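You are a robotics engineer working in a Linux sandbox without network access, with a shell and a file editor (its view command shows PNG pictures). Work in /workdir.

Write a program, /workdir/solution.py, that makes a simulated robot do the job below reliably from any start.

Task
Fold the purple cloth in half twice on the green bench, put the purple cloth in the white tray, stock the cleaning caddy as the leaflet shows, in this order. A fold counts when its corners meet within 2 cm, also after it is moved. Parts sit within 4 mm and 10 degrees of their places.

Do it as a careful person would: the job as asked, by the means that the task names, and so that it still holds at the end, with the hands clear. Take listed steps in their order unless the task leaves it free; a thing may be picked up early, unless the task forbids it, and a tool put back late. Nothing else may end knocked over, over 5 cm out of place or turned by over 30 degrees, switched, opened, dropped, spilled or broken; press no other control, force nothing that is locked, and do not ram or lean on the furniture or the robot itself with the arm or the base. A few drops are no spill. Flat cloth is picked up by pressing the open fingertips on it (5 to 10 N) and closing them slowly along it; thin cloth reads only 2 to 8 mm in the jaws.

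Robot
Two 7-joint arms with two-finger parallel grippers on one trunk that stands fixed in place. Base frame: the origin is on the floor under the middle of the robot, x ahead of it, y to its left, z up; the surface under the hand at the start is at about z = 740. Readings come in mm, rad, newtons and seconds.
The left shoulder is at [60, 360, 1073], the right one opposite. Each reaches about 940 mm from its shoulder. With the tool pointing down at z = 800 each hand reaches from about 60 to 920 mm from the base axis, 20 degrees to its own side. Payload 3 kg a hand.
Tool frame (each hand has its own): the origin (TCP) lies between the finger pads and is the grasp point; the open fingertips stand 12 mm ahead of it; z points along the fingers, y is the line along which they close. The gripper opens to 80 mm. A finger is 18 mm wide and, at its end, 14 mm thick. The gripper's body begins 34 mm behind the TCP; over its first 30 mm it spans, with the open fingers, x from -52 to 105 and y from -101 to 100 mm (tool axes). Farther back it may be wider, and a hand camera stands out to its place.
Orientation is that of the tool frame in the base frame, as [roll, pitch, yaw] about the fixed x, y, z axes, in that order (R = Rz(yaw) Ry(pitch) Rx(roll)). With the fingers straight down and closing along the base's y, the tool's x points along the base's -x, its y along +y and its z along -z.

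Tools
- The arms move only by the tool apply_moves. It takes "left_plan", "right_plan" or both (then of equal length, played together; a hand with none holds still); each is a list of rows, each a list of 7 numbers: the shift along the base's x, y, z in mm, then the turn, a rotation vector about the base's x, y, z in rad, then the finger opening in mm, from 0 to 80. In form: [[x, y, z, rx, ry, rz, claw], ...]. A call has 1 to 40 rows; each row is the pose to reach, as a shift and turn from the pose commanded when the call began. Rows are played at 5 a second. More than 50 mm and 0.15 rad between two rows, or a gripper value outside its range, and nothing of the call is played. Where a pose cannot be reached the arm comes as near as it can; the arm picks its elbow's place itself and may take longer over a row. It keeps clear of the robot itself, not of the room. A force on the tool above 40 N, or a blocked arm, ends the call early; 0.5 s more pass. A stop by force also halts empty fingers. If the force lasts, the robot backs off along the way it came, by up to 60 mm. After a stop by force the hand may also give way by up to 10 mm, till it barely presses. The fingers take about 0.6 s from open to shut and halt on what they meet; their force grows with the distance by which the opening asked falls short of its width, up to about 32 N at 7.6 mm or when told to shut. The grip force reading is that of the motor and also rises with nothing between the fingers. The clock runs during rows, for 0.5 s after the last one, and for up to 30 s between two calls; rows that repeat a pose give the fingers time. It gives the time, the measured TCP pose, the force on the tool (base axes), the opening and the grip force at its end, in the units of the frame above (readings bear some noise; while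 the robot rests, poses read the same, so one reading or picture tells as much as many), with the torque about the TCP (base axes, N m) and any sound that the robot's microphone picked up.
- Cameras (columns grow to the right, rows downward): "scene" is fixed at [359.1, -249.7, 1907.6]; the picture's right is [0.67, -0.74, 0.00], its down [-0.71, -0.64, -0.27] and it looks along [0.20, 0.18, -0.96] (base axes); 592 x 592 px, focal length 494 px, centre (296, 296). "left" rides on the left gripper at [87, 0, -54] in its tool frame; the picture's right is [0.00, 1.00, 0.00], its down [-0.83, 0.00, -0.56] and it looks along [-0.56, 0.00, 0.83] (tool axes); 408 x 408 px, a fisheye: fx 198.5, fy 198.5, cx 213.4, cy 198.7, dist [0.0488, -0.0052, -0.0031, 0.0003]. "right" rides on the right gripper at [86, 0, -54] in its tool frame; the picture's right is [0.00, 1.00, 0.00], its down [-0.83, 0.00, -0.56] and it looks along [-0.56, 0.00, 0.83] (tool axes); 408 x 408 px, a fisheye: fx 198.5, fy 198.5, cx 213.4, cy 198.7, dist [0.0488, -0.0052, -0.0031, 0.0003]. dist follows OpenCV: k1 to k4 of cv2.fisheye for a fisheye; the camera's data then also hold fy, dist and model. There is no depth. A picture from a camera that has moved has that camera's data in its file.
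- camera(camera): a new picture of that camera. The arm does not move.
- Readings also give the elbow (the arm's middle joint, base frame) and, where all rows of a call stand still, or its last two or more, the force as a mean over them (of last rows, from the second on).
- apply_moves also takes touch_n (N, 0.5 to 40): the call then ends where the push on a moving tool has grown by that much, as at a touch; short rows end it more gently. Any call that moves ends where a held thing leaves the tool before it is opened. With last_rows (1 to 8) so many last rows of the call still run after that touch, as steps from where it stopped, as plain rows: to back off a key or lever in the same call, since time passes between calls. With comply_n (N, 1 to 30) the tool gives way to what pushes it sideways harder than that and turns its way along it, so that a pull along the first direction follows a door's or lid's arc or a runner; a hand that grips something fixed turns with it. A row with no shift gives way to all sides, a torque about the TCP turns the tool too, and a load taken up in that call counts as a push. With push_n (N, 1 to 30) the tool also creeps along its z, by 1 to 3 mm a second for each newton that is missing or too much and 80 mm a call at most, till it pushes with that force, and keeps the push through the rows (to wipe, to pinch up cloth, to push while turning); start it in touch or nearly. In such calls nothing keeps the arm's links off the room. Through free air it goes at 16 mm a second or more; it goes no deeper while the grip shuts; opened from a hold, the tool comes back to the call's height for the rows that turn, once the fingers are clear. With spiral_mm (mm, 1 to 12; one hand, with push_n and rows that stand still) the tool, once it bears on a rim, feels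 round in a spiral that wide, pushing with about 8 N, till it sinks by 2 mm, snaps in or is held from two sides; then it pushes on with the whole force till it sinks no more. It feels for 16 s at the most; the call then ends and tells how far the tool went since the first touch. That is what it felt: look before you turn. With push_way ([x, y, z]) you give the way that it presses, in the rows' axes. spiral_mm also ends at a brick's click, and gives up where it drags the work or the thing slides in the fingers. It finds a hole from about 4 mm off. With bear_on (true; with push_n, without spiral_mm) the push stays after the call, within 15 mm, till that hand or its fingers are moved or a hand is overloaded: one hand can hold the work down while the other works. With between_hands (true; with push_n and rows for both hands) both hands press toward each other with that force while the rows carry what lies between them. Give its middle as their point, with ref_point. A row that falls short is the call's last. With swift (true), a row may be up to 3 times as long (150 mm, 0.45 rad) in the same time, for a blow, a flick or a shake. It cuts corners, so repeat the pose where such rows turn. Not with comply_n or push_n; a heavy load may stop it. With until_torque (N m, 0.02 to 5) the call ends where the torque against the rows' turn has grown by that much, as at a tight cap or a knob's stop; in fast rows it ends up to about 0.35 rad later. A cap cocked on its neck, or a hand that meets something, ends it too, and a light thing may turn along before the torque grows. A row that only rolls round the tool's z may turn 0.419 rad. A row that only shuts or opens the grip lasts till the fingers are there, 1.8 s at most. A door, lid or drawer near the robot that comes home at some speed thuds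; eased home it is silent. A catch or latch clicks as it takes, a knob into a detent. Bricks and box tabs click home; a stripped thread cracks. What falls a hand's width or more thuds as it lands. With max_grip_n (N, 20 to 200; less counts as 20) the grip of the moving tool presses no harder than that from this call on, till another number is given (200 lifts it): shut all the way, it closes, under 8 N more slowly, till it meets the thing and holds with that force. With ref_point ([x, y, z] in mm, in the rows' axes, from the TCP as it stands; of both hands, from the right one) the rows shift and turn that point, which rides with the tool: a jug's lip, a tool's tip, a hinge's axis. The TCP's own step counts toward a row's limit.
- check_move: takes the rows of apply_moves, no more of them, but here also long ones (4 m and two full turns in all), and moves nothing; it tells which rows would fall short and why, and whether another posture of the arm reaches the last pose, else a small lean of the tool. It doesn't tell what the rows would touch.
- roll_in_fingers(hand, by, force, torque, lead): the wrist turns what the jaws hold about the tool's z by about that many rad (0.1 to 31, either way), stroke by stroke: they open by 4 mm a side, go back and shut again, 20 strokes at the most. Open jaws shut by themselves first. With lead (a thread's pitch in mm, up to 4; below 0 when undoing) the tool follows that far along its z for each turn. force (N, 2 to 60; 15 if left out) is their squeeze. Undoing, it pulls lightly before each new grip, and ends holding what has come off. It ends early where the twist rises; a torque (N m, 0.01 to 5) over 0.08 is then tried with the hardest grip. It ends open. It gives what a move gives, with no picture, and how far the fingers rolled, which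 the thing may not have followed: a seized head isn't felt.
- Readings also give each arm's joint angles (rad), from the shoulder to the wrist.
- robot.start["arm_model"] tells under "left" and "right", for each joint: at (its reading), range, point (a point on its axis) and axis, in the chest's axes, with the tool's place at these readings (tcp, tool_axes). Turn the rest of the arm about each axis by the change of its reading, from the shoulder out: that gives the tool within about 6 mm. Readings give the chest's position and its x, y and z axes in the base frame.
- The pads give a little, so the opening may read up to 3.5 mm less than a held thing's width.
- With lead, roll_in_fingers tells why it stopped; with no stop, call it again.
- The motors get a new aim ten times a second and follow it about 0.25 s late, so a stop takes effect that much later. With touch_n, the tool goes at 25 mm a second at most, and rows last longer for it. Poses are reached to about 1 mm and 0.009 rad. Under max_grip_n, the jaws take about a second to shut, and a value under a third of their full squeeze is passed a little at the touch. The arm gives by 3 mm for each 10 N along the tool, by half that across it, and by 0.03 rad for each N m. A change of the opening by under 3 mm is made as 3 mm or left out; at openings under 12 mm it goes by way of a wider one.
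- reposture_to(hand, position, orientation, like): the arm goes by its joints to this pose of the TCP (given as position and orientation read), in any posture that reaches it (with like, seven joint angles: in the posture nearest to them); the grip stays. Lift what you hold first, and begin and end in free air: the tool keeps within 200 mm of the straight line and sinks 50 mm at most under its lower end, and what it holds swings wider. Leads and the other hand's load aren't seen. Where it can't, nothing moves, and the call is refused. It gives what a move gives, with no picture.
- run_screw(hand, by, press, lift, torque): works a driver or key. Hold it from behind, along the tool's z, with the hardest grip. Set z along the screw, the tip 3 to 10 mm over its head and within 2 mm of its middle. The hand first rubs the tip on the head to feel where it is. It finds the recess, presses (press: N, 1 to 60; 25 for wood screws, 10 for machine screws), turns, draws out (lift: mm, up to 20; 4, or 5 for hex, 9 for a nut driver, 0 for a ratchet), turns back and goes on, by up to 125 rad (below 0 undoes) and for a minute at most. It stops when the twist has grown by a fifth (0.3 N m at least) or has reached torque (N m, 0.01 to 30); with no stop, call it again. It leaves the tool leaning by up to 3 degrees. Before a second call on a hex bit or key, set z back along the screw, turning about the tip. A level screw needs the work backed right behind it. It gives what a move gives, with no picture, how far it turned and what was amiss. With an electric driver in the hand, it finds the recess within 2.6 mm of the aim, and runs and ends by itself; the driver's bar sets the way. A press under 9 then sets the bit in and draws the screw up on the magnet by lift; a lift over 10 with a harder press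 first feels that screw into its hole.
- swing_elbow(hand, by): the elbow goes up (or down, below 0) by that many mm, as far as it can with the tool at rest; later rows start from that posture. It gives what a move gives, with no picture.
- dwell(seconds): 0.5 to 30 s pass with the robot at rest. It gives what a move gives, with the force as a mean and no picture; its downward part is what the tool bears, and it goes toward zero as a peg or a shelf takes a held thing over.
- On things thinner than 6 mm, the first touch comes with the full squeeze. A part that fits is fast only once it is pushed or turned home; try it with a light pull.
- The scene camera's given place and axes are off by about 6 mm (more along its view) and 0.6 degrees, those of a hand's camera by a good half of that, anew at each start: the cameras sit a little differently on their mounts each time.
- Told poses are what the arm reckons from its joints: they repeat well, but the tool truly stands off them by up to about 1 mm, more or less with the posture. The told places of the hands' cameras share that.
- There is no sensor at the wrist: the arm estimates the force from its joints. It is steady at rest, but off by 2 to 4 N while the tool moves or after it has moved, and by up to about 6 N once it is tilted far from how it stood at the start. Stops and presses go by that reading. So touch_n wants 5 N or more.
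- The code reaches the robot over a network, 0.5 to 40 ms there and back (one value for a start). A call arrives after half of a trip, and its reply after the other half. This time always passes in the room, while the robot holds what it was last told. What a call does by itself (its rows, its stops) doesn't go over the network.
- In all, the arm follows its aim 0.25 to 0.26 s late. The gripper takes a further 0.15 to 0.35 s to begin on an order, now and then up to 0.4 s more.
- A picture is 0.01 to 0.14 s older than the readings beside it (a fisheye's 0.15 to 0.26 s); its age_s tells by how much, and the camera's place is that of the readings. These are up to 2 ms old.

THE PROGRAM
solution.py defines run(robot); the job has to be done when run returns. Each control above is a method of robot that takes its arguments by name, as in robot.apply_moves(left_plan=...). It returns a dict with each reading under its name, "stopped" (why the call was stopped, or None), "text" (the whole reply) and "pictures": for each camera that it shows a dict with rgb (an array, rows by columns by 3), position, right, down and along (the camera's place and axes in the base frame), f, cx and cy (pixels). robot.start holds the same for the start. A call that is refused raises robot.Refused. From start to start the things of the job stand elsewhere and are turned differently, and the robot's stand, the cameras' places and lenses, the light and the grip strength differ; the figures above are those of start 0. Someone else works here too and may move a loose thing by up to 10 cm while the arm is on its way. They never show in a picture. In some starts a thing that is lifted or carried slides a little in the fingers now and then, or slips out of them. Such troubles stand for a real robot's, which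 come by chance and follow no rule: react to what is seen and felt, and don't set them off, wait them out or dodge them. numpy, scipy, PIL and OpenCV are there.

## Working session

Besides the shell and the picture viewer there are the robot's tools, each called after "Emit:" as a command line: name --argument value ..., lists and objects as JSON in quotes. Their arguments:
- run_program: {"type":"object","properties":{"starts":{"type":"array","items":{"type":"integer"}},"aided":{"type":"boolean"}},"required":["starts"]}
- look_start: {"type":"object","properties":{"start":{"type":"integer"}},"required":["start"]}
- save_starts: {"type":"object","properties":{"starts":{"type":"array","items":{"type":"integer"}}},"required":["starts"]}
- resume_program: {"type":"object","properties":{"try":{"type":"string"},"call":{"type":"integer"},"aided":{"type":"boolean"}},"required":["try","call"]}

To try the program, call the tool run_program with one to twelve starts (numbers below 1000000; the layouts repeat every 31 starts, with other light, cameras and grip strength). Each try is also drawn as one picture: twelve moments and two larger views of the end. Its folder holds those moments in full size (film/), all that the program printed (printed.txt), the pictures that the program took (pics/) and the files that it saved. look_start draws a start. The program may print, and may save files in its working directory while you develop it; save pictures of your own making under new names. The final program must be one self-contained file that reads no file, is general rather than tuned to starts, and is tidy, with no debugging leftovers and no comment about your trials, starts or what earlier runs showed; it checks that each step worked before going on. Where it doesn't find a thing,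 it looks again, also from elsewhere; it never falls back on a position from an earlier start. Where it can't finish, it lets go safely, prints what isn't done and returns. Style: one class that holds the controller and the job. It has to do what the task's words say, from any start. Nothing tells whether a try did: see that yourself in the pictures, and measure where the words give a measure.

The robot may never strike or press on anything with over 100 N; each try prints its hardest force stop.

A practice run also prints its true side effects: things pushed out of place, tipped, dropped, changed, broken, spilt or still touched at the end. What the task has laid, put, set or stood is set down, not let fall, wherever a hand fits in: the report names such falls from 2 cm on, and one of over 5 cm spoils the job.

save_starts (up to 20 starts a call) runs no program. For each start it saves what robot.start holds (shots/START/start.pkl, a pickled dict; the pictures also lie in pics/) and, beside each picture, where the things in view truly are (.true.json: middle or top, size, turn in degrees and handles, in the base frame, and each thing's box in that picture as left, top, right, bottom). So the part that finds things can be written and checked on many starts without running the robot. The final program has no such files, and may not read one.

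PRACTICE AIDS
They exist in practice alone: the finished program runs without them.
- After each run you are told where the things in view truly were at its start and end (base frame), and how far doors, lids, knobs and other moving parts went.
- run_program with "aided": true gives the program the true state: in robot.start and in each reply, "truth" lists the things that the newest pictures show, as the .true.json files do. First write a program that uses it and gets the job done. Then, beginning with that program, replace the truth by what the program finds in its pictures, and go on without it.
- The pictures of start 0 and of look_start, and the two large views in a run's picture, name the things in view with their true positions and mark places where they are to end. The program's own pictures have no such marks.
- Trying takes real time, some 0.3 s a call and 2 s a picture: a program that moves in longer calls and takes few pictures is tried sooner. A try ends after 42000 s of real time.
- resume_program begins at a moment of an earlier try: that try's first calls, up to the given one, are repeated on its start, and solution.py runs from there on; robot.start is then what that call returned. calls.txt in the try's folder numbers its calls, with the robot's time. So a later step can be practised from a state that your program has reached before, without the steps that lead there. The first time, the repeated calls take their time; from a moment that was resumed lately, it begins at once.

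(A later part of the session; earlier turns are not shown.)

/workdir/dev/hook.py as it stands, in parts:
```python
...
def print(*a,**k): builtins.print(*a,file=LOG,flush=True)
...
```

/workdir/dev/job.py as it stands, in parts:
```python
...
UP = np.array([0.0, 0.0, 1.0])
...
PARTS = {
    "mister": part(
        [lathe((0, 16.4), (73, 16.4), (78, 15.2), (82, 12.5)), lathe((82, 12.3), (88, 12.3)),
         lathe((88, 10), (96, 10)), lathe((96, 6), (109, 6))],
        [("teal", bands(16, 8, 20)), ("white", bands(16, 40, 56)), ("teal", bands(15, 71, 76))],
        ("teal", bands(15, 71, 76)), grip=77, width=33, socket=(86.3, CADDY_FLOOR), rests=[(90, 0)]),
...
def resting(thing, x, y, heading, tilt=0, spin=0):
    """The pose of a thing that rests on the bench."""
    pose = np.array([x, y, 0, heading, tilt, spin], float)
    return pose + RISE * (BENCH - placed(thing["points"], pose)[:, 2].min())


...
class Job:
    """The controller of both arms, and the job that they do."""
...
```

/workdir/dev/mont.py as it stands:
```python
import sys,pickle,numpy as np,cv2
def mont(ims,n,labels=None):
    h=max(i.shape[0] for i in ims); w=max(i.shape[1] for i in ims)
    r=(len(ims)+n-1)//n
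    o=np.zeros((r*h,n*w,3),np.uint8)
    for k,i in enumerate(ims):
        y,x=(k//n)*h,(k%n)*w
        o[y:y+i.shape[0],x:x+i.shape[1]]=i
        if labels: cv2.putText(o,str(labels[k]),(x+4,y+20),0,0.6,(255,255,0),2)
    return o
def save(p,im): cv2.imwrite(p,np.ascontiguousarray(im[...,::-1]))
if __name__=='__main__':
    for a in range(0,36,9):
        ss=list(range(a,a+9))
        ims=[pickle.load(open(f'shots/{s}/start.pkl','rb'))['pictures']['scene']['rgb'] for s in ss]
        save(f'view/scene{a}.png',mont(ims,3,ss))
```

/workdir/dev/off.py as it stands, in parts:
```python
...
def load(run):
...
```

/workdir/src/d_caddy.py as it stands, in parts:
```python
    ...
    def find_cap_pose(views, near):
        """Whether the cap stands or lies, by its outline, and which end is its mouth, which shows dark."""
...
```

```bash
cd /workdir && cat src/d_caddy.py | head -c 29000
```

```text
    # Finding the caddy and its parts

    def find_caddy(self, views):
        poses = [(x, y, BENCH, heading, 0, 0) for x in np.arange(self.edge + 35, self.edge + 230, 8)
                 for y in range(-50, 750, 8) for heading in range(-36, 37, 6)]
        rough = poses[np.argmax(colour_fit(views, CADDY, poses))]
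        pose, fit = search(lambda trials: colour_fit(views, CADDY, trials), rough, (8, 8, 0, 5, 0, 0))
        for span in (8, 2):
            pose = edge_fit(views, CADDY, pose, (span, span, 0, span / 2, 0, 0))[0]
        return pose if fit > 0.25 else None

    def see_caddy(self):
        """Find the caddy, and return two views of its side in which its parts don't hide each other."""
        x, y = (self.edge + 100, 300) if self.caddy is None else self.caddy[:2]
        for shift in (60, 140, -300, 100):
            views = [self.view_from("left", x + 15, y + side, BENCH + 175) for side in (-55, 55)]
            caddy = self.find_caddy(views)
            if caddy is not None and np.hypot(*caddy[:2] - (x, y)) < 30:
                self.caddy = caddy
                return views
            x, y = (x, y + shift) if caddy is None else caddy[:2]
        raise RuntimeError("the caddy can't be found")

    def true_aim(self):
        """Turn the left camera's told axes about the TCP till it sees the caddy at one place from both sides."""
        self.see_caddy()
        places = []
        for heading in (-90, 90):
            self.move({"left": [(*self.caddy[:2], BENCH + 175, heading, 0, 0)]}, turn=8, hold=1)
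            places.append(edge_fit([self.look("left")], CADDY, self.caddy, (9, 9, 0, 2, 0, 0))[0][:3])
        tcp, frame = self.measured("left")
        ray = places[1] - tcp
        self.aim["left"] = Rotation.from_rotvec(np.cross(ray, places[0] - places[1]) @ frame / (2 * ray @ ray)).as_matrix()

    def find_leaflet(self, views):
        """The line of the leaflet's lower edge, as slope and offset of x over y."""
        ys, margins = np.arange(-170, 80, 6), np.array([2, 5, 12, 25])[:, None, None]

        def score(lines):
            sides = [np.stack(np.broadcast_arrays(lines[:, :1] * ys + lines[:, 1:] + sign * margins,
                                                  ys + self.caddy[1], BENCH), -1) for sign in (-1, 1)]
            near, far = [np.max([sample(view["green"], project(view, side)) for view in views], 0) for side in sides]
            return (near - far).mean((0, 2))

        slope, x = search(score, (0, self.edge + 460), (0.15, 130))[0]
        return slope, x - slope * self.caddy[1]

    def back(self, y):
        """The x up to which the bench is free in front of the leaflet."""
        return np.polyval(self.leaflet, y)

    def socket(self, name):
        """The pose that a part has in the caddy."""
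        along, foot = PARTS[name]["socket"]
        origin = placed(np.array([[0, along, foot + PARTS[name]["grip"]]]), self.caddy)[0]
        return np.array([*origin, self.caddy[3] + 90, 0, 0])

    def is_stocked(self, name, views):
        """Whether a part shows above its socket."""
        crown = dict(PARTS[name], spots=[PARTS[name]["crown"]])
        return search(lambda poses: colour_fit(views, crown, poses), self.socket(name), (2, 2, 0, 0, 0, 0))[1] > 0.8

    def refine(self, name, views, pose):
        """A part's pose near a guess, and how well its colours and outline fit there."""
        thing = PARTS[name]
        turn = 0 if thing["turned"] and pose[4] % 180 == 0 else 1
        pose, _ = search(lambda poses: colour_fit(views, thing, poses), pose, (6, 6, 0, 12 * turn, 0, 0), rounds=4)
        for span in (5, 1.5):
            pose, outline = edge_fit(views, thing, pose, (span, span, 0, 2 * span * turn, 0, 0))
        return pose, colour_fit(views, thing, pose)[0] * outline

    def find_part(self, name, views, rests):
        """The pose in which a part stands or lies on the bench, or None."""
        thing = PARTS[name]
        colour, spots = thing["spots"][0]
        xs, ys = np.arange(self.edge, self.back(self.caddy[1]) + 20, 5), self.caddy[1] + np.arange(-520, 420, 5)
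        found = []
        for tilt, spin in rests:
            headings = [0] if thing["turned"] and tilt % 180 == 0 else range(0, 360, 15)
            poses = np.array([resting(thing, 0, 0, heading, tilt, spin) for heading in headings])
            anchors = placed(np.median(spots[:, 2]) * UP[None], poses)[:, 0]
            shares = plan_view(views, colour, xs, ys, anchors[0, 2]).mean(0)
            poses[:, :2] -= anchors[:, :2]
            poses = [pose + [xs[i], ys[j], 0, 0, 0, 0] for i, j in np.argwhere(shares > 0.45 * shares.max())
                     for pose in poses]
            if poses:
                found.append(self.refine(name, views, poses[np.argmax(colour_fit(views, thing, poses))]))
        pose, fit = max(found, key=lambda candidate: candidate[1], default=(None, 0))
        return pose if fit > 0.1 else None

    def masked(self, views):
        """The views without the white of the parts found so far, which could pass for the cap."""
        views = [dict(view, white=view["white"].copy()) for view in views]
        for view, (name, pose) in product(views, self.parts.items()):
            points = placed(PARTS[name]["points"], pose)
            outline = project(view, points[outline_of(view, points)]).round().astype(np.int32)
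            if name != "cap":
                cv2.fillConvexPoly(view["white"], outline, 0)
        return [dict(view, coloured=1 - view["white"]) for view in views]

    def find_parts(self, views):
        self.parts = {name: self.socket(name) for name in self.stocked}
        for name in sorted(PARTS.keys() - self.stocked, key=lambda name: name == "cap"):
            if name == "cap":
                pose = self.find_part(name, self.masked(views), [(0, 0)])
            else:
                pose = self.find_part(name, views, PARTS[name]["rests"])
            if pose is not None:
                self.parts[name] = pose

    @staticmethod
    def find_cap_pose(views, near):
        """Whether the cap stands or lies, by its outline, and which end is its mouth, which shows dark."""
        cap = PARTS["cap"]
        middle = cap["points"].mean(0)

        def about(centre, heading, tilt):
            pose = np.array([*centre, heading, tilt, 0], float)
            return np.append(2 * pose[:3] - placed(middle[None], pose)[0], pose[3:])

        fits = []
        for heading, tilt in [(0, 0)] + [(heading, 90) for heading in range(0, 180, 20)]:
            pose = about((*placed(middle[None], near)[0, :2], BENCH + 13), heading, tilt)
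            for span in (7, 2):
                pose, fit = edge_fit(views, cap, pose, (span, span, 0, span * tilt / 90, 0, 0))
            fits.append((fit, pose))
        pose, bright = max(fits, key=lambda candidate: candidate[0])[1], 0
        centre, axis = placed(middle[None], pose)[0], frames(pose)[:, 2]
        for view in views:
            facing = axis @ (view["position"] - centre) / np.linalg.norm(view["position"] - centre)
            end, *body = sample(view["image"], project(view, [centre + 13 * np.sign(facing) * axis,
                                                              *placed(cap["points"], pose)])).mean(1)
            bright += facing * abs(facing) * (end / np.percentile(body, 90) - 0.7)
        if DEBUG: print([round(f, 2) for f, _ in fits], bright)
        return pose if bright > 0 else about(centre, pose[3] + 180, 180 - pose[4])

    def inspect(self, name):
        """Take a closer look at how a part lies."""
        pose = self.parts[name]
        views = [self.view_from("left", min(pose[0] + ahead, self.back(pose[1]) - 80), pose[1] + side, BENCH + 150)
                 for ahead, side in ((70, -110), (-30, 0), (70, 110))]
        self.parts[name] = self.find_cap_pose(views, pose) if name == "cap" else self.refine(name, views, pose)[0]

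    def find_clutter(self, views):
        """Points over whatever else covers the bench, as the tray and other people's things."""
        xs, ys = np.arange(self.edge + 12, self.back(self.caddy[1]) - 40, 8), self.caddy[1] + np.arange(-480, 400, 8)
        covered = (plan_view(views, "green", xs, ys).max(0) < 0.3).astype(np.uint8)
        rows, columns = np.nonzero(cv2.morphologyEx(covered, cv2.MORPH_OPEN, np.ones((3, 3))))
        cells = np.column_stack([xs[rows], ys[columns]])
        known = np.vstack([placed(CADDY["points"], self.caddy), self.solids()])
        cells = cells[cKDTree(known[:, :2]).query(cells)[0] > 35]
        return np.array([(x, y, BENCH + z) for x, y in cells for z in (10, 25, 40)]).reshape(-1, 3)

    def survey(self):
        """Find the caddy and its parts, from more places as long as one of them is missing."""
        self.set_jaws(["left"], 80)
        views = self.see_caddy()
        self.stocked = {name for name in PARTS if self.is_stocked(name, views)}
        for spots in (((680, 140), (770, 0), (680, -140)), ((760, -260), (600, -360)), ((760, 240), (600, 280))):
            views += [self.view_from("left", x, self.caddy[1] + side, BENCH + 235) for x, side in spots]
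            self.leaflet = self.leaflet or self.find_leaflet(views)
            self.find_parts(views)
            if len(self.parts) == len(PARTS):
                break
        self.clutter = self.find_clutter(views)

    # Planning the left hand's grips

    def solids(self, but=None):
        return np.vstack([placed(PARTS[name]["points"], pose) for name, pose in self.parts.items() if name != but]
                         + [np.empty((0, 3))])

    def gauge(self, but, gap):
        """A function that tells the room which the left hand and its load have at a key."""
        things = cKDTree(np.vstack([self.solids(but), placed(CADDY["points"], self.caddy), self.clutter]))
        finger = FINGER + [0, gap / 2, 0]
        hand = np.vstack([GRIPPER, finger, finger * [1, -1, 1]])

        def room(key, load=None):
            position, frame = tool_pose("left", key)
            points = position + (hand if load is None else np.vstack([hand, load])) @ frame.T
            x, y, z = points.T
            over_bench = np.hypot(np.maximum(self.edge - x, 0), np.maximum(z - BENCH, 0))
            over_bench[len(GRIPPER):len(hand)] = 99
            return min(over_bench.min(), (self.back(y) + 0.35 * (z - BENCH) - x).min() + 2,
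                       things.query(points[z < BENCH + 150], distance_upper_bound=20)[0].min(initial=20))

        return room

    @staticmethod
    def grip_key(pose, lean):
        """The left hand's key with its pads on the origin of a part, or as near as the bench allows."""
        key = np.array([0, 0, 0, (pose[3] + 230) % 360 - 140, 0, lean], float)
        key[:3] = pose[:3] + FINGERTIP * tool_pose("left", key)[1][:, 2]
        key[2] = max(key[2], BENCH + 2 + 9 * abs(np.sin(np.radians(lean))))
        return key

    @staticmethod
    def spellings(name, pose):
        """The poses that place a part alike; the fingers can close across the heading of each."""
        if PARTS[name]["turned"] and pose[4] % 180 == 0:
            return [np.array([*pose[:3], heading, *pose[4:]]) for heading in np.arange(0, 360, 7.5)]
        return [pose, pose * [1, 1, 1, 1, -1, 1] + [0, 0, 0, 180, 0, 0]]

    def merit(self, room, key):
        """How good a key is for its room and for the arm's stretch; very low where it can't be used."""
        position, frame = tool_pose("left", key)
        stretch = np.linalg.norm(position - 210 * frame[:, 2] - SHOULDER["left"])
        space = room(key) if stretch < 803 else 0
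        strain = max(0, stretch - 770) / 5 + max(0, abs(key[3] - 45) - 125) / 5 + abs(key[5]) / 7
        return min(space, 14) - strain if space > 6 else -np.inf

    def sight(self, name, key):
        """How far other parts stand from the left camera's line of sight to a part."""
        position, frame = tool_pose("left", key)
        line = np.linspace(position + 87 * frame[:, 0], position, 12)[:, :2]
        return min([np.linalg.norm(line - pose[:2], axis=1).min()
                    for other, pose in self.parts.items() if other != name] + [60])

    def route(self, start, goal, room, load=None):
        """The lowest way from one key over to another with room all along, or None."""
        across = np.append(axes(heading_of(goal - start))[1], [0, 0, 0])
        for height, bend in product(range(20, 241, 20), (0, 60, -60)):
            path = np.array([start, start, (start + goal) / 2 + bend * across, goal, goal])
            path[1:4, 0] = np.clip(path[1:4, 0], min(start[0], goal[0]), self.back(start[1]) - 110)
            path[:, 2] = np.maximum(path[:, 2], BENCH + height)
            if all(room(key, load) > 13 for key in [path[0], *self.steps([path], 15, 10)[::-1, 0]]):
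                return list(path)
        return None

    def plan_transfer(self, name, start, goals):
        """How to bring a part to one of some poses: its pose as gripped, the two keys and the routes."""
        width = 12 if start[5] == 90 else PARTS[name]["width"]
        room = self.gauge(name, width + 20)
        plans, put_merits = [], {}
        goals = [spelling for goal in goals for spelling in self.spellings(name, goal)]
        for pose, lean in product(self.spellings(name, start), (0, -12, 12, -22, 22, -35, 35, 47)):
            take = self.grip_key(pose, lean)
            ends = [(i, lean + goal[4] - pose[4]) for i, goal in enumerate(goals) if abs(lean + goal[4] - pose[4]) < 50]
            merit = self.merit(room, take) + self.sight(name, take) / 10 if ends else -np.inf
            for i, end in ends if np.isfinite(merit) else []:
                if (i, end) not in put_merits:
                    put_merits[i, end] = self.merit(room, self.grip_key(goals[i], end))
                turn = abs((goals[i][3] + 230) % 360 - 140 - take[3])
                plans.append((merit + put_merits[i, end] - turn / 60, pose, take, goals[i], end))
        plans = sorted((plan for plan in plans if np.isfinite(plan[0])), key=lambda plan: -plan[0])
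        tried = []
        for _, pose, take, goal, end in plans:
            put = self.grip_key(goal, end)
            if len(tried) == 25 or any(np.abs(np.append(take, put) - keys).max() < 10 for keys in tried):
                continue
            tried.append(np.append(take, put))
            position, frame = tool_pose("left", take)
            points = placed(PARTS[name]["points"], pose)
            hover = take + RISE * max(points[:, 2].max() + 18 - take[2], 50)
            approach = self.route(self.key["left"], hover, self.gauge(None, self.gap["left"]))
            carry = self.route(take + RISE * 25, put + RISE * 40, room, (points[::3] - position) @ frame)
            if approach and carry and self.in_reach("left", [*approach, take, *carry, put]):
                return name, width, pose, take, goal, put, [*approach, hover], carry
        return None

    def clear_places(self, name, pose):
        """Sets of poses in the clear to bring a part to, the most useful first: standing, then easy to set up."""
        thing, (tilt, spin) = PARTS[name], pose[4:]
        things = cKDTree(np.vstack([self.solids(name), placed(CADDY["points"], self.caddy), self.clutter])[:, :2])

        def clear_spot(x):
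            spots = [(self.edge + x, self.caddy[1] - side) for side in range(230, 420, 20)]
            return spots[np.argmax(np.minimum(things.query(spots)[0], 110))]

        if name == "cap" and tilt:  # So near the bench the hand can't turn by 90; let go early, the cap tips on.
            yield [resting(thing, *clear_spot(x), heading, tilt - 67) for x in (90, 170) for heading in range(0, 360, 30)]
        else:
            spots = [clear_spot(x) for x in ((70, 140) if tilt else (140, 220, 300))]
            yield [resting(thing, *spot, heading, 0, spin) for spot in spots if things.query(spot)[0] > 50
                   for heading in ((0,) if thing["turned"] else (0, 45, 90, 135))]
        if tilt:
            yield [resting(thing, *clear_spot(170), heading, tilt if tilt == 180 else thing["rests"][1][0], spin)
                   for heading in (180, 210, 240)]

    def next_moves(self, name):
        """Moves that help to stock a part, the most useful first, down to taking its neighbours away."""
        pose = self.parts[name]
        if pose[4] == 0:
            yield name, pose, [self.socket(name)]
        distances = {other: np.linalg.norm(self.parts[other][:2] - pose[:2]) for other in self.parts.keys() - self.stocked}
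        for other in sorted(distances, key=distances.get):
            starts = [self.parts[other]] if distances[other] < 170 else []
            if starts and not PARTS[other]["turned"] and starts[0][4] == 0:
                starts.append(starts[0] + [0, 0, 0, -90, 0, 90])
            yield from ((other, start, goals) for start in starts for goals in self.clear_places(other, start))

    # Stocking the caddy

    def take(self, name, pose, take, approach, width):
        """Look at a part from close by, then grip it. Returns where its origin is in the tool frame."""
        self.move({"left": approach[:-1]}, stride=40, turn=8)
        self.set_jaws(["left"], width + 20)
        self.move({"left": approach[-1:]}, stride=20, hold=1)
        seen, fit = self.refine(name, [self.look("left")], pose)
        if fit < 0.12 or np.linalg.norm(seen[:2] - pose[:2]) > 11:
            raise RuntimeError(f"the {name} isn't where it was")
        take = take + (seen - pose) * [1, 1, 1, 1, 0, 0]
        self.settle("left", take + RISE * (self.key["left"][2] - take[2] - 8))
        self.move({"left": [take]}, stride=10, touch_n=7)
        self.settle("left", take)
        self.set_jaws(["left"], 0)
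        if not width - 5 < self.jaws("left") < width + 3:
            raise RuntimeError(f"the fingers missed the {name}")
        position, frame = self.measured("left")
        return take, (seen[:3] - position) @ frame * [1, 0, 1]

    def held_foot(self, name, goal, origin):
        """How far the held part's foot is off the line down to its goal, as the hand's camera sees it."""
        position, frame = self.measured("left")
        pose = np.array([*(position + frame @ origin), *goal[3:]])
        piece = PARTS[name]["shape"][0]
        view = self.look("left")
        points, normals = silhouette(view, [piece], pose)
        low = points[:, 2] < piece[:, 2].min() + 14
        points, normals = placed(points[low], pose), normals[low]
        colour = view[PARTS[name]["spots"][0][0]]
        directions = np.array(axes(goal[3]))

        def score(shifts):
            pixels = project(view, points + (shifts @ directions)[:, None])
            step = sample(view["image"], pixels + normals) - sample(view["image"], pixels - normals)
            contrast = np.linalg.norm(step, axis=-1)
            inside = sample(colour, pixels - 2 * normals)
            return (contrast / (contrast + 30) * (0.3 + inside)).mean(1) - np.abs(shifts).sum(1) / 100

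        return pose[:3] + search(score, (0, 0), (10, 2))[0] @ directions - goal[:3]

    def press(self, force, **options):
        self.move({"left": [self.key["left"]]}, hold=6, push_n=force, push_way=[0, 0, -1], may_stop=True, **options)

    def insert(self, name, goal, put, origin):
        """Lower the held part into its socket, feeling round if it lands on the rim, and push it home."""
        force, slack = (29, 5) if name == "cap" else (8, 16)
        self.settle("left", put + RISE * 40)
        put = put - [*self.held_foot(name, goal, origin)[:2], 0, 0, 0, 0]
        self.settle("left", put + RISE * 40)
        self.move({"left": [put - RISE * 2]}, stride=2.5, touch_n=6, may_stop=True)
        if self.key["left"][2] > put[2] + slack and self.jaws("left") > 2:
            self.press(8, spiral_mm=8)
        if self.key["left"][2] > put[2] + slack:
            raise RuntimeError(f"the {name} doesn't go in")
        if self.jaws("left") > 2:
            self.press(force)

    def set_down(self, key):
        self.move({"left": [key + RISE * 14]}, stride=12, touch_n=6, may_stop=True)
        self.move({"left": [key - RISE * 6]}, stride=2, touch_n=6, may_stop=True)

    def transfer(self, name, width, pose, take, goal, put, approach, carry):
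        """Take a part and put it at its goal, or back where it was if that fails."""
        take, origin = self.take(name, pose, take, approach, width)
        try:
            self.move({"left": [take + RISE * (carry[0][2] - take[2])]}, stride=20)
            self.move({"left": carry[1:]}, stride=25)
            if np.allclose(goal[:3], self.socket(name)[:3]):
                self.insert(name, goal, put, origin)
            else:
                self.set_down(put)
        except RuntimeError:
            self.set_jaws(["left"], 0)
            if self.jaws("left") > 2:
                reached = np.argmin(np.linalg.norm(np.subtract(carry, self.key["left"])[:, :2], axis=1))
                self.move({"left": carry[reached::-1]}, stride=25)
                self.set_down(take)
            raise
        finally:
            self.set_jaws(["left"], width + 16)

    def advance(self, name):
        """Bring a part to its socket or, if it has fallen over or is hemmed in, one step nearer to that."""
        if name in self.stocked:
            return self.tap_cap()
        if name == "cap" or self.parts[name][4]:
            self.inspect(name)
        plan = next(filter(None, (self.plan_transfer(*move) for move in self.next_moves(name))), None)
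        if plan is None:
            raise RuntimeError(f"there is no way to grip the {name}")
        self.transfer(*plan)

    def tap_cap(self):
        """Click home a cap that sits loose on the mister, with the shut fingertips."""
        top = np.array([*self.socket("cap")[:2], BENCH + CADDY_FLOOR + 114, 90, 0, 0])
        self.move({"left": [top + RISE * 40]})
        self.set_jaws(["left"], 0)
        self.move({"left": [top - RISE * 3]}, stride=4, touch_n=6, may_stop=True)
        self.press(29)
        self.clicked |= abs(self.key["left"][2] - top[2]) < 1.2

    def stock_caddy(self):
        """Stock the parts in the leaflet's order, each step by how the parts are seen to lie."""
        self.reposture("right", (560, self.tray[1] + 60, BENCH + 380, -90, 0, 0), UPRIGHT["right"])
        self.reposture("left", (500, 300, BENCH + 270, 90, 0, 0), UPRIGHT["left"])
        self.true_aim()
        tries = dict.fromkeys(PARTS, 0)
        while True:
            self.survey()
            self.clicked &= "cap" in self.stocked
            name = next((name for name in PARTS if name not in self.stocked or name == "cap" and not self.clicked), None)
            if name is None:
                return
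            tries[name] += 1 if name in self.parts else 7
            if tries[name] > 14:
                raise RuntimeError(f"the {name} can't be {'put in its place' if name in self.parts else 'found'}")
            try:
                if name in self.parts:
                    self.advance(name)
            except RuntimeError as trouble:
                print(f"Looking again, as {trouble}.")
            self.rise(["left"], 150, may_stop=True)
```

```bash
cd /workdir && cat src/c_cloth.py; cat dev/build.sh; ls dev; cat dev/ca.sh
```

```text
    # Finding the cloth and the tray

    def find_edge(self, view):
        """The x of the bench's front edge, where its green begins."""
        xs, ys = np.arange(300, 600, 0.5), view["position"][1] + np.arange(-350, 350, 5)
        green = plan_view([view], "green", xs, ys)[0]
        return xs[np.argmax((green[8:] - green[:-8]).sum(1)) + 4]

    def find_tray(self, views):
        poses = [(x, y, BENCH, heading, 0, 0) for x in np.arange(self.edge + 110, self.edge + 480, 12)
                 for y in range(-700, 100, 12) for heading in range(-45, 45, 9)]
        rough = poses[np.argmax(colour_fit(views, TRAY, poses))]
        pose, fit = search(lambda trials: colour_fit(views, TRAY, trials), rough, (12, 12, 0, 8, 0, 0))
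        for span in (10, 3):
            pose = edge_fit(views, TRAY, pose, (span, span, 0, span / 2, 0, 0))[0]
        return pose if fit > 0.35 else None

    def find_cloth(self, view):
        """The cloth's near hem and its length from there, or None if it doesn't lie as a rectangle."""
        xs, ys = np.arange(self.edge - 60, self.edge + 600, 2), np.arange(-750, 450, 2)
        purple = cv2.morphologyEx((plan_view([view], "purple", xs, ys)[0] > 0.5).astype(np.uint8),
                                  cv2.MORPH_OPEN, np.ones((9, 9)))
        patch = max(cv2.findContours(purple, cv2.RETR_EXTERNAL, cv2.CHAIN_APPROX_SIMPLE)[0],
                    key=cv2.contourArea, default=None)
        if patch is None or cv2.contourArea(patch) < 0.85 * np.prod(cv2.minAreaRect(patch)[1]):
            return None
        corners = cv2.boxPoints(cv2.minAreaRect(patch))[:, ::-1] * 2 + [xs[0], ys[0]]
        middles = (corners + np.roll(corners, 1, 0)) / 2
        near = int(np.argmin(middles[:, 0]))
        heading, width = heading_of(middles[near - 2] - middles[near]), np.linalg.norm(corners[near] - corners[near - 1])
        hem = hem_fit([view], (*middles[near], heading, width))[0]
        far = hem_fit([view], (*middles[near - 2], heading + 180, width))[0]
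        return hem, np.linalg.norm(far[:2] - hem[:2])

    def see_cloth(self, y):
        """Find the bench's edge, the tray and the cloth, from more places as long as one is missing."""
        self.set_jaws(HANDS, 80)
        self.rise(HANDS, 150)
        self.move({"left": [(480, 330, 1000, 90, 0, 0)]}, stride=45, turn=8)
        for x, side, z in ((600, 0, 1040), (700, -120, 1080), (560, 120, 1080)):
            view = self.view_from("right", x, max(y + side, -330), z)
            self.edge = self.edge or self.find_edge(view)
            self.tray, cloth = self.find_tray([view]), self.find_cloth(view)
            if self.tray is not None and cloth:
                return cloth
        raise RuntimeError("the tray can't be found" if cloth else "the cloth doesn't lie flat")

    # Folding the cloth

    def slide(self, hem, goal):
        """Press the right fingertips on the cloth and bring its hem to a place and heading."""
        start, end = [np.array([*(np.append(place[:2], BENCH + 8) + 60 * axes(place[2])[0]), place[2] - 90, 0, 0])
                      for place in (hem, goal)]
        self.move({"right": [start + RISE * 40]})
        self.move({"right": [start]}, stride=16)
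        self.move({"right": [start]}, hold=9, push_n=6)
        end[2] = self.key["right"][2]
        self.move({"right": [end]}, stride=7, turn=1.5, hold=1, push_n=6)
        self.shift(["right"], UP * 30, stride=10)

    def bring_to_edge(self, hem):
        """Slide the cloth till its hem juts over the bench's edge. As it droops there, it is squared up before."""
        y = hem[1] + (hem[3] / 2 * axes(hem[2])[0])[1]
        for _ in range(5):
            view = self.view_from("right", hem[0] + 90, hem[1], BENCH + 70 + hem[3] / 4, rise=0)
            hem, fit = hem_fit([view], hem)
            if fit < 0.4:
                raise RuntimeError("the cloth isn't where it was")
            self.edge = self.find_edge(view)
            ready = abs(hem[2]) < 3 and 3 + abs(np.radians(hem[2])) * hem[3] / 2 < hem[0] - self.edge < 60
            goal = np.array([self.edge + (-OVERHANG if ready else 18), y, 0, hem[3]])
            self.slide(hem, goal)
            if ready:
                return goal
            hem = goal
        raise RuntimeError("the cloth doesn't slide to the bench's edge")

    def hem_path(self, y, leans):
        """Bars that bring the open fingers round the jutting hem, clear of the bench."""
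        return [(self.edge + x, y, BENCH + z, 0, pitch, pitch, *np.multiply(leans, 1 + (pitch < 60) / 3))
                for x, z, pitch in ((20, 160, 0), (-9, 90, 30), (-21, 50, 60), (-21, 5, 60), (-4, 2, 60))]

    def grip_hem(self, hem, leans):
        """Take the jutting hem by its faces, near both corners, and lift the cloth till it hangs free."""
        span = hem[3] - 2 * INSET
        over = self.hem_path(hem[1], leans)[0]
        for (hand, key), lean in reversed(list(zip(self.ends(over, span).items(), leans))):
            self.reposture(hand, key, AT_HEM[hand] if lean else UPRIGHT[hand])
        seen, fit = hem_fit([self.look(hand) for hand in HANDS], hem)
        if fit < 0.5 or np.abs(seen - hem)[:2].max() > 15:
            raise RuntimeError("the cloth isn't where it was")
        path = self.hem_path(seen[1], leans)
        self.gap = dict.fromkeys(HANDS, 58.0)
        self.sweep(path, span, hold=1)
        self.set_jaws(HANDS, 0)
        if min(map(self.jaws, HANDS)) < 0.8:
            self.set_jaws(HANDS, 58)
            self.sweep(path[::-1], span)
            raise RuntimeError("the fingers missed the cloth")
        depth = np.mean([self.key[hand][0] for hand in HANDS]) - hem[0]
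        lift = [(self.edge + x, seen[1], BENCH + z, 0, pitch, pitch, *leans)
                for x, z, pitch in ((-4, 60, 52), (3, 170, 30), (33, 310, 5), (53, 366, 0))]
        self.sweep([path[-1], *lift], span)
        return np.array(lift[-1]), span, depth

    def find_tail(self, guess):
        """Where the end of the held cloth lies on the bench, and whether it lies flat there."""
        if min(map(self.jaws, HANDS)) < 0.8:
            raise RuntimeError("the cloth left the fingers")
        seen, fit = hem_fit([self.look(hand) for hand in HANDS], guess)
        return (seen if fit > 0.3 else guess), fit > 0.7 and abs(seen[3] - guess[3]) < 7

    def fold(self, hem):
        """Lift the cloth by its hem, draw its other end out on the bench and bring the hem over onto that.

        The open cloth is turned in the air, so that an end of its folded strip will face the robot.
        That strip is too stiff to be lowered on its end, and is drawn up over the bench's edge.
        Steps are (distance from the tail, height, both pitches, both leans).
        """
        if hem[3] > 0.75 * CLOTH:
            clear = placed(TRAY["shape"][0], self.tray)[:, 1].max() + CLOTH / 2 + 15
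            goal, turn, leans = np.array([self.edge + CLOTH / 2 - 9, max(clear, -30), -90, hem[3]]), 180, (0, 15)
            draw = [(along, z, pitch, 0, *leans) for along, z, pitch in
                    ((-20, 364, -30), (-20, 334, -30), (45, 314, -30), (110, 273, -33), (195, 205, -40),
                     (246, 170, -40), (185, 150, -40))]
            over, height = [(115, 105, -30, 0, *leans), (60, 52, -20, -5, *leans)], 10
        else:
            goal, turn, leans = np.array([self.edge + 18, hem[1], 0, hem[3]]), 0, (-18, 15)
            draw = [(along, z, 0, 0, *np.subtract(leans, spread)) for along, z, spread in
                    ((-72, 375, 0), (-72, 300, 0), (-7, 300, 0), (53, 270, 0), (133, 200, 3), (271, 140, 4),
                     (170, 143, 2))]
            over, height = [(115, 105, 3, 3, *leans), (60, 52, 18, 18, *leans)], 14

        def bars(tail, steps):
            return [(*(np.append(tail[:2], BENCH + z) + along * axes(tail[2])[0]), tail[2] + turn, *angles)
                    for along, z, *angles in steps]

        last, span, depth = self.grip_hem(hem, leans)
        for tries_left in (2, 1, 0):
            self.sweep([last, *bars(goal, draw)], span, stride=15, hold=2)
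            tail, _ = self.find_tail(goal)
            self.sweep(bars(goal, draw[-1:]) + bars(tail, over), span, stride=12, hold=1)
            last = bars(tail, over)[-1]
            tail, flat = self.find_tail([*tail[:3], hem[3]])
            if flat or not tries_left:
                break
            self.sweep([last, *bars(goal, [over[0], (90, 250, *draw[0][2:]), (30, 370, *draw[0][2:])])], span)
            last = bars(goal, [(30, 370, *draw[0][2:])])[0]
        down = [(depth + gap, height + gap, *over[-1][2:]) for gap in (6, 0)]
        self.sweep([last, *bars(tail, down)], span, stride=10)
        self.gap = dict.fromkeys(HANDS, 30.0)
        self.shift(HANDS, UP * 5, hold=3)
        self.shift(HANDS, UP * 70, stride=15)
        return tail

    def carry(self, hem):
        """Take the folded cloth by its hem and draw it over the tray's floor till it lies there."""
        offset = hem[3] / 2 - 65
        path = [self.ends(bar, 0)["right"] for bar in self.hem_path(hem[1] + offset, (0, 15))]
        self.reposture("right", path[0], AT_HEM["right"])
        self.gap["right"] = 64
        self.move({"right": path}, stride=20, hold=1)
        self.set_jaws(["right"], 0)
        if self.jaws("right") < 3:
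            self.set_jaws(["right"], 64)
            self.move({"right": path[::-1]}, stride=20)
            raise RuntimeError("the fingers missed the cloth")
        y = path[0][1]
        self.move({"right": [(self.edge + x, y, BENCH + z, 0, pitch, lean)
                             for x, z, pitch, lean in ((1, 60, 55, 15), (31, 160, 30, 20), (71, 250, 20, 15))]}, stride=15)
        along, across = axes(self.tray[3])
        path = [(*(self.tray[:3] + a * along + (offset - b) * across + z * UP), self.tray[3], 20, 15)
                for a, b, z in ((145, 40, 250), (145, 40, 182), (90, 32, 177), (20, 22, 120), (-40, 14, 60),
                                (-62, 9, 35), (-72, 8, 17))]
        self.move({"right": path[:2]}, stride=25)
        self.move({"right": path[2:]}, stride=10)
        self.gap["right"] = 20
        self.shift(["right"], UP * 3, hold=3)
        self.shift(["right"], UP * 100, stride=15)

    def put_cloth_away(self):
        """Fold the cloth twice and lay it in the tray, each step by how the cloth is seen to lie."""
        y = -150
        for _ in range(5):
            hem, length = self.see_cloth(y)
            middle = np.append(hem[:2], BENCH) + length / 2 * axes(hem[2])[0]
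            y = middle[1]
            if np.linalg.norm(middle - self.tray[:3]) < 100:
                return
            try:
                hem = self.bring_to_edge(hem)
                self.fold(hem) if length > 0.75 * CLOTH else self.carry(hem)
            except RuntimeError as trouble:
                print(f"Looking again, as {trouble}.")
                self.let_go()
        raise RuntimeError("the cloth doesn't come to lie in the tray")


#!/bin/bash
# build.sh [dev "main code" [extra.py]]
cd /workdir; cat src/[a-e]_*.py > dev/job.py
if [ "$1" = dev ]; then (cat dev/job.py; cat dev/hook.py; [ -n "$3" ] && cat $3; echo "def MAIN(job):"; echo "    ${2:-job.run()}") > solution.py; else cp dev/job.py solution.py; fi
python -c "import ast;ast.parse(open('solution.py').read())"
base0.py
build.sh
ca.sh
cam.py
cl.sh
e1.py
e10.py
e11.py
e12.py
e13.py
e14.py
e15.py
e16.py
e17.py
e18.py
e19.py
e2.py
e20.py
e21.py
e22.py
e23.py
e24.py
e25.py
e26.py
e27.py
e28.py
e3.py
e4.py
e5.py
e6.py
e7.py
e8.py
e9.py
hook.py
job.py
kin.py
lg.sh
mk.sh
mont.py
off.py
pp.py
show.py
t1.py
t10.py
t11.py
t12.py
t13.py
t14.py
t15.py
t16.py
t17.py
t18.py
t2.py
t3.py
t4.py
t5.py
t6.py
t7.py
t8.py
t9.py
tab.py
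truth.py
vis.py
x1.py
x2.py
x3.py
x4.py
x5.py
x6.py
#!/bin/bash
# ca.sh N [extra regex] [width]: troubles in caddy logs
for d in /workdir/runs/$1_start*; do echo "== $(basename $d) $(grep -oE "GAP [0-9]+" $d/log.txt | tail -1) $(grep -E '^(Not done|The folded)' $d/log.txt | cut -c1-110 | sed 's/The folded.*/DONE/') $(grep -oE '^END t[0-9]+ real [0-9]+' $d/log.txt) surveys $(grep -c ' survey ' $d/log.txt)"; grep -E "Looking|Error|left the tool|WRONG|MISSING|MOVED|SLID|leant|40 N${2:+|$2}" $d/log.txt | grep -v "^Looking.*left the tool" | sed -E 's/caddy err [^|]*//; s/stopped in row [0-9]+ \(left hand\): //; s/ +/ /g' | cut -c1-${3:-190} | head -${4:-10}; done
```

```bash
cd /workdir && cat dev/hook.py 2>/dev/null | head -200; cat dev/off.py; cat dev/t18.py; ls runs | tail -20
```

```text
# ---- development only
import pickle, traceback, time, builtins, os
np.set_printoptions(precision=1,suppress=True,linewidth=250)
LOG=open('log.txt','w')
def print(*a,**k): builtins.print(*a,file=LOG,flush=True)
NAMES={'mister':'teal mister','cap':'white mister cap','blower':'red dust blower','brush':'yellow lens brush','swab tube':'blue swab tube','squeegee':'orange squeegee','caddy':'cleaning caddy','cloth':'purple cloth','tray':'tray'}
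class Spy:
    def __init__(s,r): s.r=r; s.start=r.start; s.Refused=r.Refused; s.T={}; s.n=0; s.note(r.start); s.seen={}; s.pics=[]; s.where=''; s.last=r.start; s.inhand=None
    def note(s,st):
        t=st.get('truth') or []; t=t.get('things',[]) if isinstance(t,dict) else t
        s.fresh={x['name']:x for x in t}; s.T.update(s.fresh)
    def __getattr__(s,n):
        f=getattr(s.r,n)
        def g(**k):
            st=f(**k); s.n+=1
            if n=='check_move':
                if 'every row' not in st['text']: print('   check',st['text'][10:130].replace('\n',' '))
                return st
            s.note(st)
            if n!='camera': s.last=st
            ex=[l for l in st['text'].split('\n') if not l.startswith(('left joints','left_','right_','time','chest','left joints','right joints','truth'))]
            if n=='camera':
                c=k['camera']; s.pics.append(dict(call=s.n,cam=c,where=s.where,pic={a:b for a,b in st['pictures'][c].items()},read={a:b for a,b in s.last.items() if a not in('pictures','text','truth','arm_model')},truth=dict(s.T),fresh=list(s.fresh)))
            elif ex or st['stopped']:
                hs=[h for h in HANDS if h+'_plan' in k] or HANDS
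                print('   #%d t%.0f'%(s.n,st['time']),[e.replace('the force on the tool changed by as much as was asked','TOUCH').split('; the commanded')[0][:130] for e in ex],*[(h[0],st[h+'_position'],st[h+'_force'],st[h+'_finger_gap']) for h in hs])
            for nm,x in s.fresh.items():
                if nm in NAMES.values() and ('centre' in x or 'top' in x):
                    c=np.array(x.get('centre',x.get('top'))); cloth=nm=='purple cloth'
                    if nm in s.seen and np.linalg.norm(c-s.seen[nm])>5 and (s.where.split(':')[-1] not in nm or not s.where) and (not cloth or min(s.last[h+'_position'][2] for h in HANDS)>850 and min(s.last[h+'_finger_gap'] for h in HANDS)>20): print('   MOVED #%d'%s.n,s.where,nm,s.seen[nm],'->',c,x.get('tilt'))
                    s.seen[nm]=c
            part=s.where.split(':')[-1]
            if part in PARTS and NAMES[part] in s.fresh and n=='apply_moves' and k['left_plan'][-1][6]==0 and st['left_finger_gap']>3:
                R=Rotation.from_euler('xyz',st['left_orientation']).as_matrix(); v=(np.array(s.T[NAMES[part]]['centre'])-st['left_position'])@R
                if s.inhand is not None and np.linalg.norm(v-s.inhand)>2.2: print('   SLID #%d'%s.n,part,s.inhand,v,s.T[NAMES[part]]['tilt'])
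                s.inhand=v
            elif n=='apply_moves': s.inhand=None
            return st
        return g
    def tr(s,name):
        x=s.T.get(NAMES[name])
        if not x: return None
        if name=='cloth':
            c=np.array(x['own_corners']); D=np.linalg.norm(c[:,None]-c,axis=2)
            return str(c.astype(int).tolist()).replace(', ',' '),x['top_z'],x['lies_open'],*(['GAP %.0f'%D.max()] if D.max()<100 else ['gap %.0f %.0f'%(D[0,3],D[1,2])] if D[0,3]<100 else [])
        if name=='tray': return x['top'],x['yaw']
        return [int(v) for v in x['centre']],x['yaw'],x['tilt']
def short(v):
    if isinstance(v,dict): return '{..}' if 'image' in v else {k:short(x) for k,x in v.items()}
    if isinstance(v,(list,tuple)): return '['+' '.join(str(short(x)) for x in v)+']'
    if isinstance(v,(float,np.floating)): return round(float(v),2)
    return str(v) if isinstance(v,np.ndarray) else v
def middle(n,pose):
    z=PARTS[n]['points'][:,2]; return placed(np.array([[0,0,(z.min()+z.max())/2]]),pose)[0]
def brief(self,name,part,r):
    spy=self.robot
    if name=='survey':
        t=spy.T.get('cleaning caddy'); l=spy.T.get('leaflet')
        o='caddy err %s back %.0f/%s clutter %d stocked %d'%(t and self.caddy[[0,1,3]]-[*t['centre'][:2],t['yaw']+90],self.back(l['centre'][1] if l else 300),l and l['centre'][0]-96,len(self.clutter),len(self.stocked))
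        for n in PARTS:
            t=spy.T.get(NAMES[n])
            if n not in self.parts: o+=' | MISSING %s %s'%(n,spy.tr(n))
            elif t:
                e=middle(n,self.parts[n])-t['centre']
                if np.linalg.norm(e)>4.5 or self.parts[n][4] or t['tilt']>5: o+=' | %s%s %s err %s true %s'%('WRONG ' if np.linalg.norm(e)>8 or abs(self.parts[n][4]-t['tilt'])>12 else '',n,self.parts[n][3:],e,spy.tr(n))
        return o
    if name=='plan_transfer': return r and 'take %s put %s carry z %s'%(r[3],r[5],[int(k[2]) for k in r[7]])
    if name=='take': return short(r[1])
    if name=='true_aim': return np.degrees(Rotation.from_matrix(self.aim['left']).as_rotvec()).round(2).tolist()
    return short(r)
def trace(name):
    f=getattr(Job,name)
    def g(self,*a,**k):
        spy=self.robot; old=spy.where; part=a[0] if a and isinstance(a[0],str) and a[0] in NAMES else None
        spy.where=name+(':'+part if part else ':cap' if 'cap' in name else '') if not (old and name.startswith('find')) else old
        try: r=f(self,*a,**k)
        finally: spy.where=old
        who=part or ('tray' if name=='find_tray' else 'cloth' if name in CLOTHY else None)
        print('#%d t%.0f'%(spy.n,self.reading['time']),name,part or '',brief(self,name,part,r),*(['| true',spy.tr(who)] if who else []),*(['jaws',self.jaws('left'),self.jaws('right')] if name=='take' or name in CLOTHY else []))
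        return r
    setattr(Job,name,g)
CLOTHY=['see_cloth','slide','bring_to_edge','grip_hem','fold','carry']
for n in ['survey','plan_transfer','take','held_foot','true_aim','insert','transfer','mount_error','find_tray','find_edge','tap_cap','inspect']+CLOTHY:
    if hasattr(Job,n): trace(n)
_hem_fit=hem_fit
def hem_fit(views,hem):
    r=_hem_fit(views,hem)
    if len(views)>1: print('   tail',np.array(hem),'->',r[0],round(r[1],2))
    return r
_rep=Job.reposture
def rep(self,hand,key,like):
    _rep(self,hand,key,like); print('   repost',hand,np.array(key),[round(q,2) for q in self.reading[hand+'_joint angles']])
Job.reposture=rep
def run(robot):
    spy=Spy(robot); job=Job(spy); t0=time.time()
    try: MAIN(job)
    except Exception: print(traceback.format_exc())
    print('END t%.0f real %.0f'%(job.reading['time'],time.time()-t0),{n:spy.tr(n) for n in NAMES})
    pickle.dump(spy.pics,open('pics.pkl','wb'))
import sys,pickle,time; sys.path.insert(0,'/workdir/dev')
from job import *; import job as J; from truth import *
np.set_printoptions(precision=1,suppress=True,linewidth=190)
class R:
    Refused=KeyError
    def __init__(s,st): s.start=st
    def camera(s,camera): return {'pictures':{camera:s.pic}}
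    def check_move(s,**k): return {'text':'every row is in reach'}
def load(run):
    P=pickle.load(open(f'/workdir/runs/{run}/pics.pkl','rb')); r=R(start(0)); j=Job(r); j.edge=452.
    def view(i):
        p=P[i]; r.pic=p['pic']; j.reading=p['read']; v=j.look(p['cam']); v['rgb']=p['pic']['rgb']; return v
    for h in HANDS:
        for i,p in enumerate(P):
            if p['cam']==h: view(i); break
    return j,P,view
from off import *
from mont import *
ims=[];names=[]
for a in sys.argv[1:]:
    run,sel=a.split(':'); j,P,view=load(run)
    for i in eval('['+sel+']'):
        v=view(i); c=np.array(P[i]['truth']['white mister cap']['centre']); u=project(v,c)
        im=cv2.getRectSubPix(np.clip(v['image']*1.0,0,255).astype(np.uint8),(70,70),tuple(map(float,u)))
        ims.append(cv2.resize(im[::-1,::-1],(175,175),interpolation=cv2.INTER_CUBIC)); names.append(str(i))
save('/workdir/view/a.png',mont(ims,7,names))
047_start23
047_start26
047_start29
047_start3
047_start5
047_start8
048_start3
049_start10
049_start11
049_start12
049_start2
049_start3
049_start5
049_start6
049_start7
050_start11
051_start11
052_start11
053_start11
054_start11
```

```bash
cd /workdir && python - <<'E'
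import re
p='src/d_caddy.py'; s=open(p).read()
s=s.replace("        if DEBUG: print([round(f, 2) for f, _ in fits], bright)\n","")
s=s.replace('''        middle = cap["points"].mean(0)
''','''        middle = UP * (13 - cap["grip"])
''')
open(p,'w').write(s)
E
bash dev/build.sh; cat dev/x6.py; for r in 052 053 054; do echo == $r; grep -E "inspect|cap" runs/${r}_start11/log.txt | cut -c1-220 | head -20; done
```

```text
def X5(job):
    job.edge=448.; job.set_jaws(['left'],80); job.aim['left']=Rotation.from_rotvec([0,-0.0125,0]).as_matrix(); job.survey()
    cap=PARTS['cap']
    def go(goals):
        plan=job.plan_transfer('cap',job.parts['cap'],goals); job.transfer(*plan); job.rise(['left'],150); job.set_jaws(['left'],80); job.parts['cap']=plan[4]; print('goal',plan[4])
    def pics():
        job.robot.where='pics'; x,y=job.parts['cap'][:2]
        for h in (90,0,-90,180):
            job.move({'left':[(x,y,BENCH+60,h,0,0)]},turn=8,hold=1); job.look('left')
        job.move({'left':[(x,y,BENCH+150,90,0,0)]},turn=8); job.robot.where=''
    def true(tilt):
        job.look('left'); c=job.robot.T['white mister cap']['centre']; h=job.parts['cap'][3]
        p=resting(cap,c[0],c[1],h,tilt); p[:2]+=np.array(c[:2])-middle('cap',p)[:2]; job.parts['cap']=p; print('true',job.robot.tr('cap'),p)
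    job.parts['cap']=np.array([0,0,0,180.,90,0]); true(90)
    go([resting(cap,x,job.caddy[1]-280,h,157,0) for x in (540,600) for h in range(0,360,30)]); true(180); job.inspect('cap'); pics(); job.survey()
== 052
#21 t104 plan_transfer cap take [801.5 182.6 745.  -15.    0.    0. ] put [600.    8.3 745.    0.    0.    0. ] carry z [840, 840, 840, 840, 840] | true ([804, 181, 753], 14.0, 0)
#28 t121 take cap [ 0.2 -0.   0.4] | true ([804, 181, 753], 14.0, 0) jaws 24.8 79.9
#33 t134 transfer cap None | true ([600, 7, 753], 29.0, 0)
#36 t138 plan_transfer cap take [600.    3.8 745.9   0.    0.  -22. ] put [540.   -0.2 750.1 180.    0.   45. ] carry z [770, 770, 780, 790, 790] | true ([600, 7, 753], 29.0, 0)
#46 t149 take cap [ 0.2  0.  -0.1] | true ([598, 7, 753], 29.0, 0) jaws 24.8 79.9
#51 t162 transfer cap None | true ([549, 29, 753], -167.0, 90)
    go([resting(cap,x,job.caddy[1]-280,h,67,0) for x in (540,600) for h in range(0,360,30)]); true(90); job.inspect('cap'); pics()
  File "solution.py", line 762, in inspect
END t170 real 85 {'mister': ([857, 351, 794], -15.0, 0), 'cap': ([550, 29, 753], -167.0, 90), 'blower': ([684, 366, 799], -172.0, 0), 'brush': ([776, 346, 792], -84.0, 0), 'swab tube': ([723, 139, 781], 155.0, 0), 'squee
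== 053
#21 t366 plan_transfer cap take [600.7   7.  745.   90.    0.    0. ] put [600.    6.5 745.   90.    0.    0. ] carry z [770, 770, 777, 785, 785] | true ([601, 5, 753], 14.0, 0)
#30 t383 take cap [-0.5 -0.  -0.6] | true ([601, 5, 753], 14.0, 0) jaws 24.8 79.4
#35 t390 transfer cap None | true ([603, 6, 753], 14.0, 0)
#38 t393 plan_transfer cap take [593.1   6.5 747.2  90.    0.   35. ] put [546.4   6.5 748.4  90.    0.  -32. ] carry z [772, 772, 780, 788, 788] | true ([603, 6, 753], 14.0, 0)
#46 t403 take cap [-0.4  0.  -0.4] | true ([603, 6, 753], 14.0, 0) jaws 25.7 79.4
#51 t413 transfer cap None | true ([543, 7, 753], 90.0, 90)
#60 t420 inspect cap None | true ([543, 7, 753], 90.0, 90)
#80 t449 survey  caddy err [-1.   0.3  0.6] back 907/908.0 clutter 2226 stocked 1 | WRONG cap [0. 0. 0.] err [0.  8.3 0. ] true ([543, 7, 753], 90.0, 90)
#81 t449 plan_transfer cap take [551.    7.9 745.4  90.5   0.  -22. ] put [531.5   7.3 748.4  90.    0.   45. ] carry z [770, 770, 779, 788, 788] | true ([543, 7, 753], 90.0, 90)
#90 t466 take cap [ 1.1 -0.   3.3] | true ([542, 6, 753], 87.0, 89) jaws 24.3 79.4
#95 t476 transfer cap None | true ([543, 7, 753], 16.0, 0)
#104 t484 inspect cap None | true ([543, 7, 753], 16.0, 0)
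END t512 real 166 {'mister': ([547, 372, 802], -21.0, 0), 'cap': ([543, 7, 753], 16.0, 0), 'blower': ([684, 366, 799], -172.0, 0), 'brush': ([776, 346, 792], -84.0, 0), 'swab tube': ([723, 139, 781], 155.0, 0), 'squeegee
== 054
#12 t461 survey  caddy err [-1.5 -0.6  0.8] back 907/908.0 clutter 2244 stocked 1 | WRONG cap [0. 0. 0.] err [-0.4  6.3  0. ] true ([543, 7, 753], 90.0, 90)
#14 t461 plan_transfer cap take [532.1   7.  747.2  90.    0.   35. ] put [546.4   6.4 746.8  90.    0.  -32. ] carry z [772, 772, 779, 786, 786] | true ([543, 7, 753], 90.0, 90)
#24 t478 take cap [-2.1  0.   2.9] | true ([544, 6, 753], 88.0, 89) jaws 24.6 79.4
#29 t488 transfer cap None | true ([546, 6, 757], 163.0, 156)
#38 t495 inspect cap None | true ([546, 6, 757], 163.0, 156)
#58 t524 survey  caddy err [-1.   0.2  0.8] back 907/908.0 clutter 2217 stocked 1 | WRONG cap [0. 0. 0.] err [-9.1 -1.  -4. ] true ([546, 6, 757], 163.0, 156)
END t524 real 81 {'mister': ([547, 372, 802], -21.0, 0), 'cap': ([546, 6, 757], 163.0, 156), 'blower': ([684, 366, 799], -172.0, 0), 'brush': ([776, 346, 792], -84.0, 0), 'swab tube': ([723, 139, 781], 155.0, 0), 'squeeg
```

```bash
cd /workdir && cat > dev/t19.py <<'E'
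from off import *
for run in sys.argv[1:]:
    j,P,view=load(run); j.aim['left']=Rotation.from_rotvec([0,-0.0125,0]).as_matrix()
    idx=[i for i,p in enumerate(P) if p['where'].startswith('inspect')]
    for k in range(0,len(idx)-2,3):
        vs=[view(i) for i in idx[k:k+3]]; t=P[idx[k+2]]['truth']['white mister cap']
        near=resting(PARTS['cap'],t['centre'][0]+4,t['centre'][1]-5,0)
        print(run,idx[k:k+3],t['centre'],t['yaw'],t['tilt'],Job.find_cap_pose(vs,near))
E
cd dev && python t19.py 053_start11 054_start11
```

```text
053_start11 [12, 13, 14] [543.0, 7.0, 753.0] 90.0 90 [538.3   7.7 753.  180.5  90.    0. ]
053_start11 [26, 27, 28] [543.0, 7.0, 753.0] 16.0 0 [542.2   7.9 757.    0.    0.    0. ]
054_start11 [8, 9, 10] [546.0, 6.0, 757.0] 163.0 156 [535.6   4.6 749.  180.  180.    0. ]
```

```bash
cd /workdir/dev && python t18.py 054_start11:8,9,10,11,12,13,14 053_start11:12,13,14,15,26,27,28
```

```text
(no output)
```

View /workdir/view/a.png

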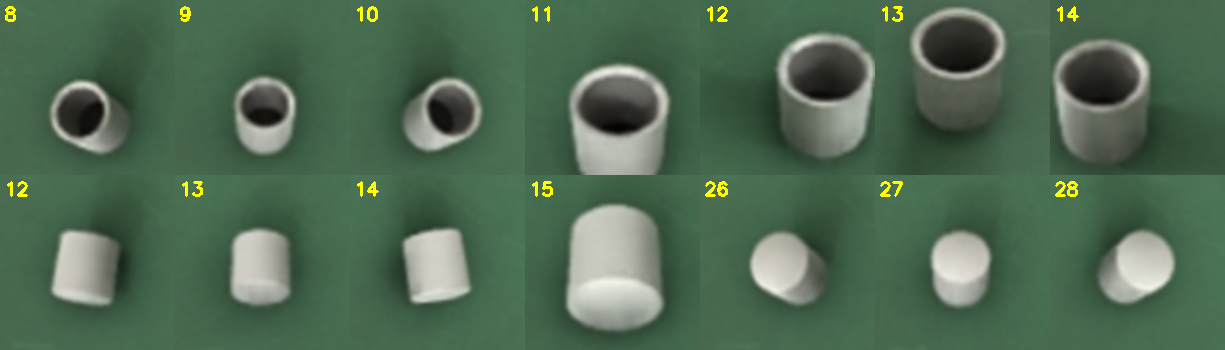

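```bash
cd /workdir && bash dev/build.sh dev
```

```text
(no output)
```

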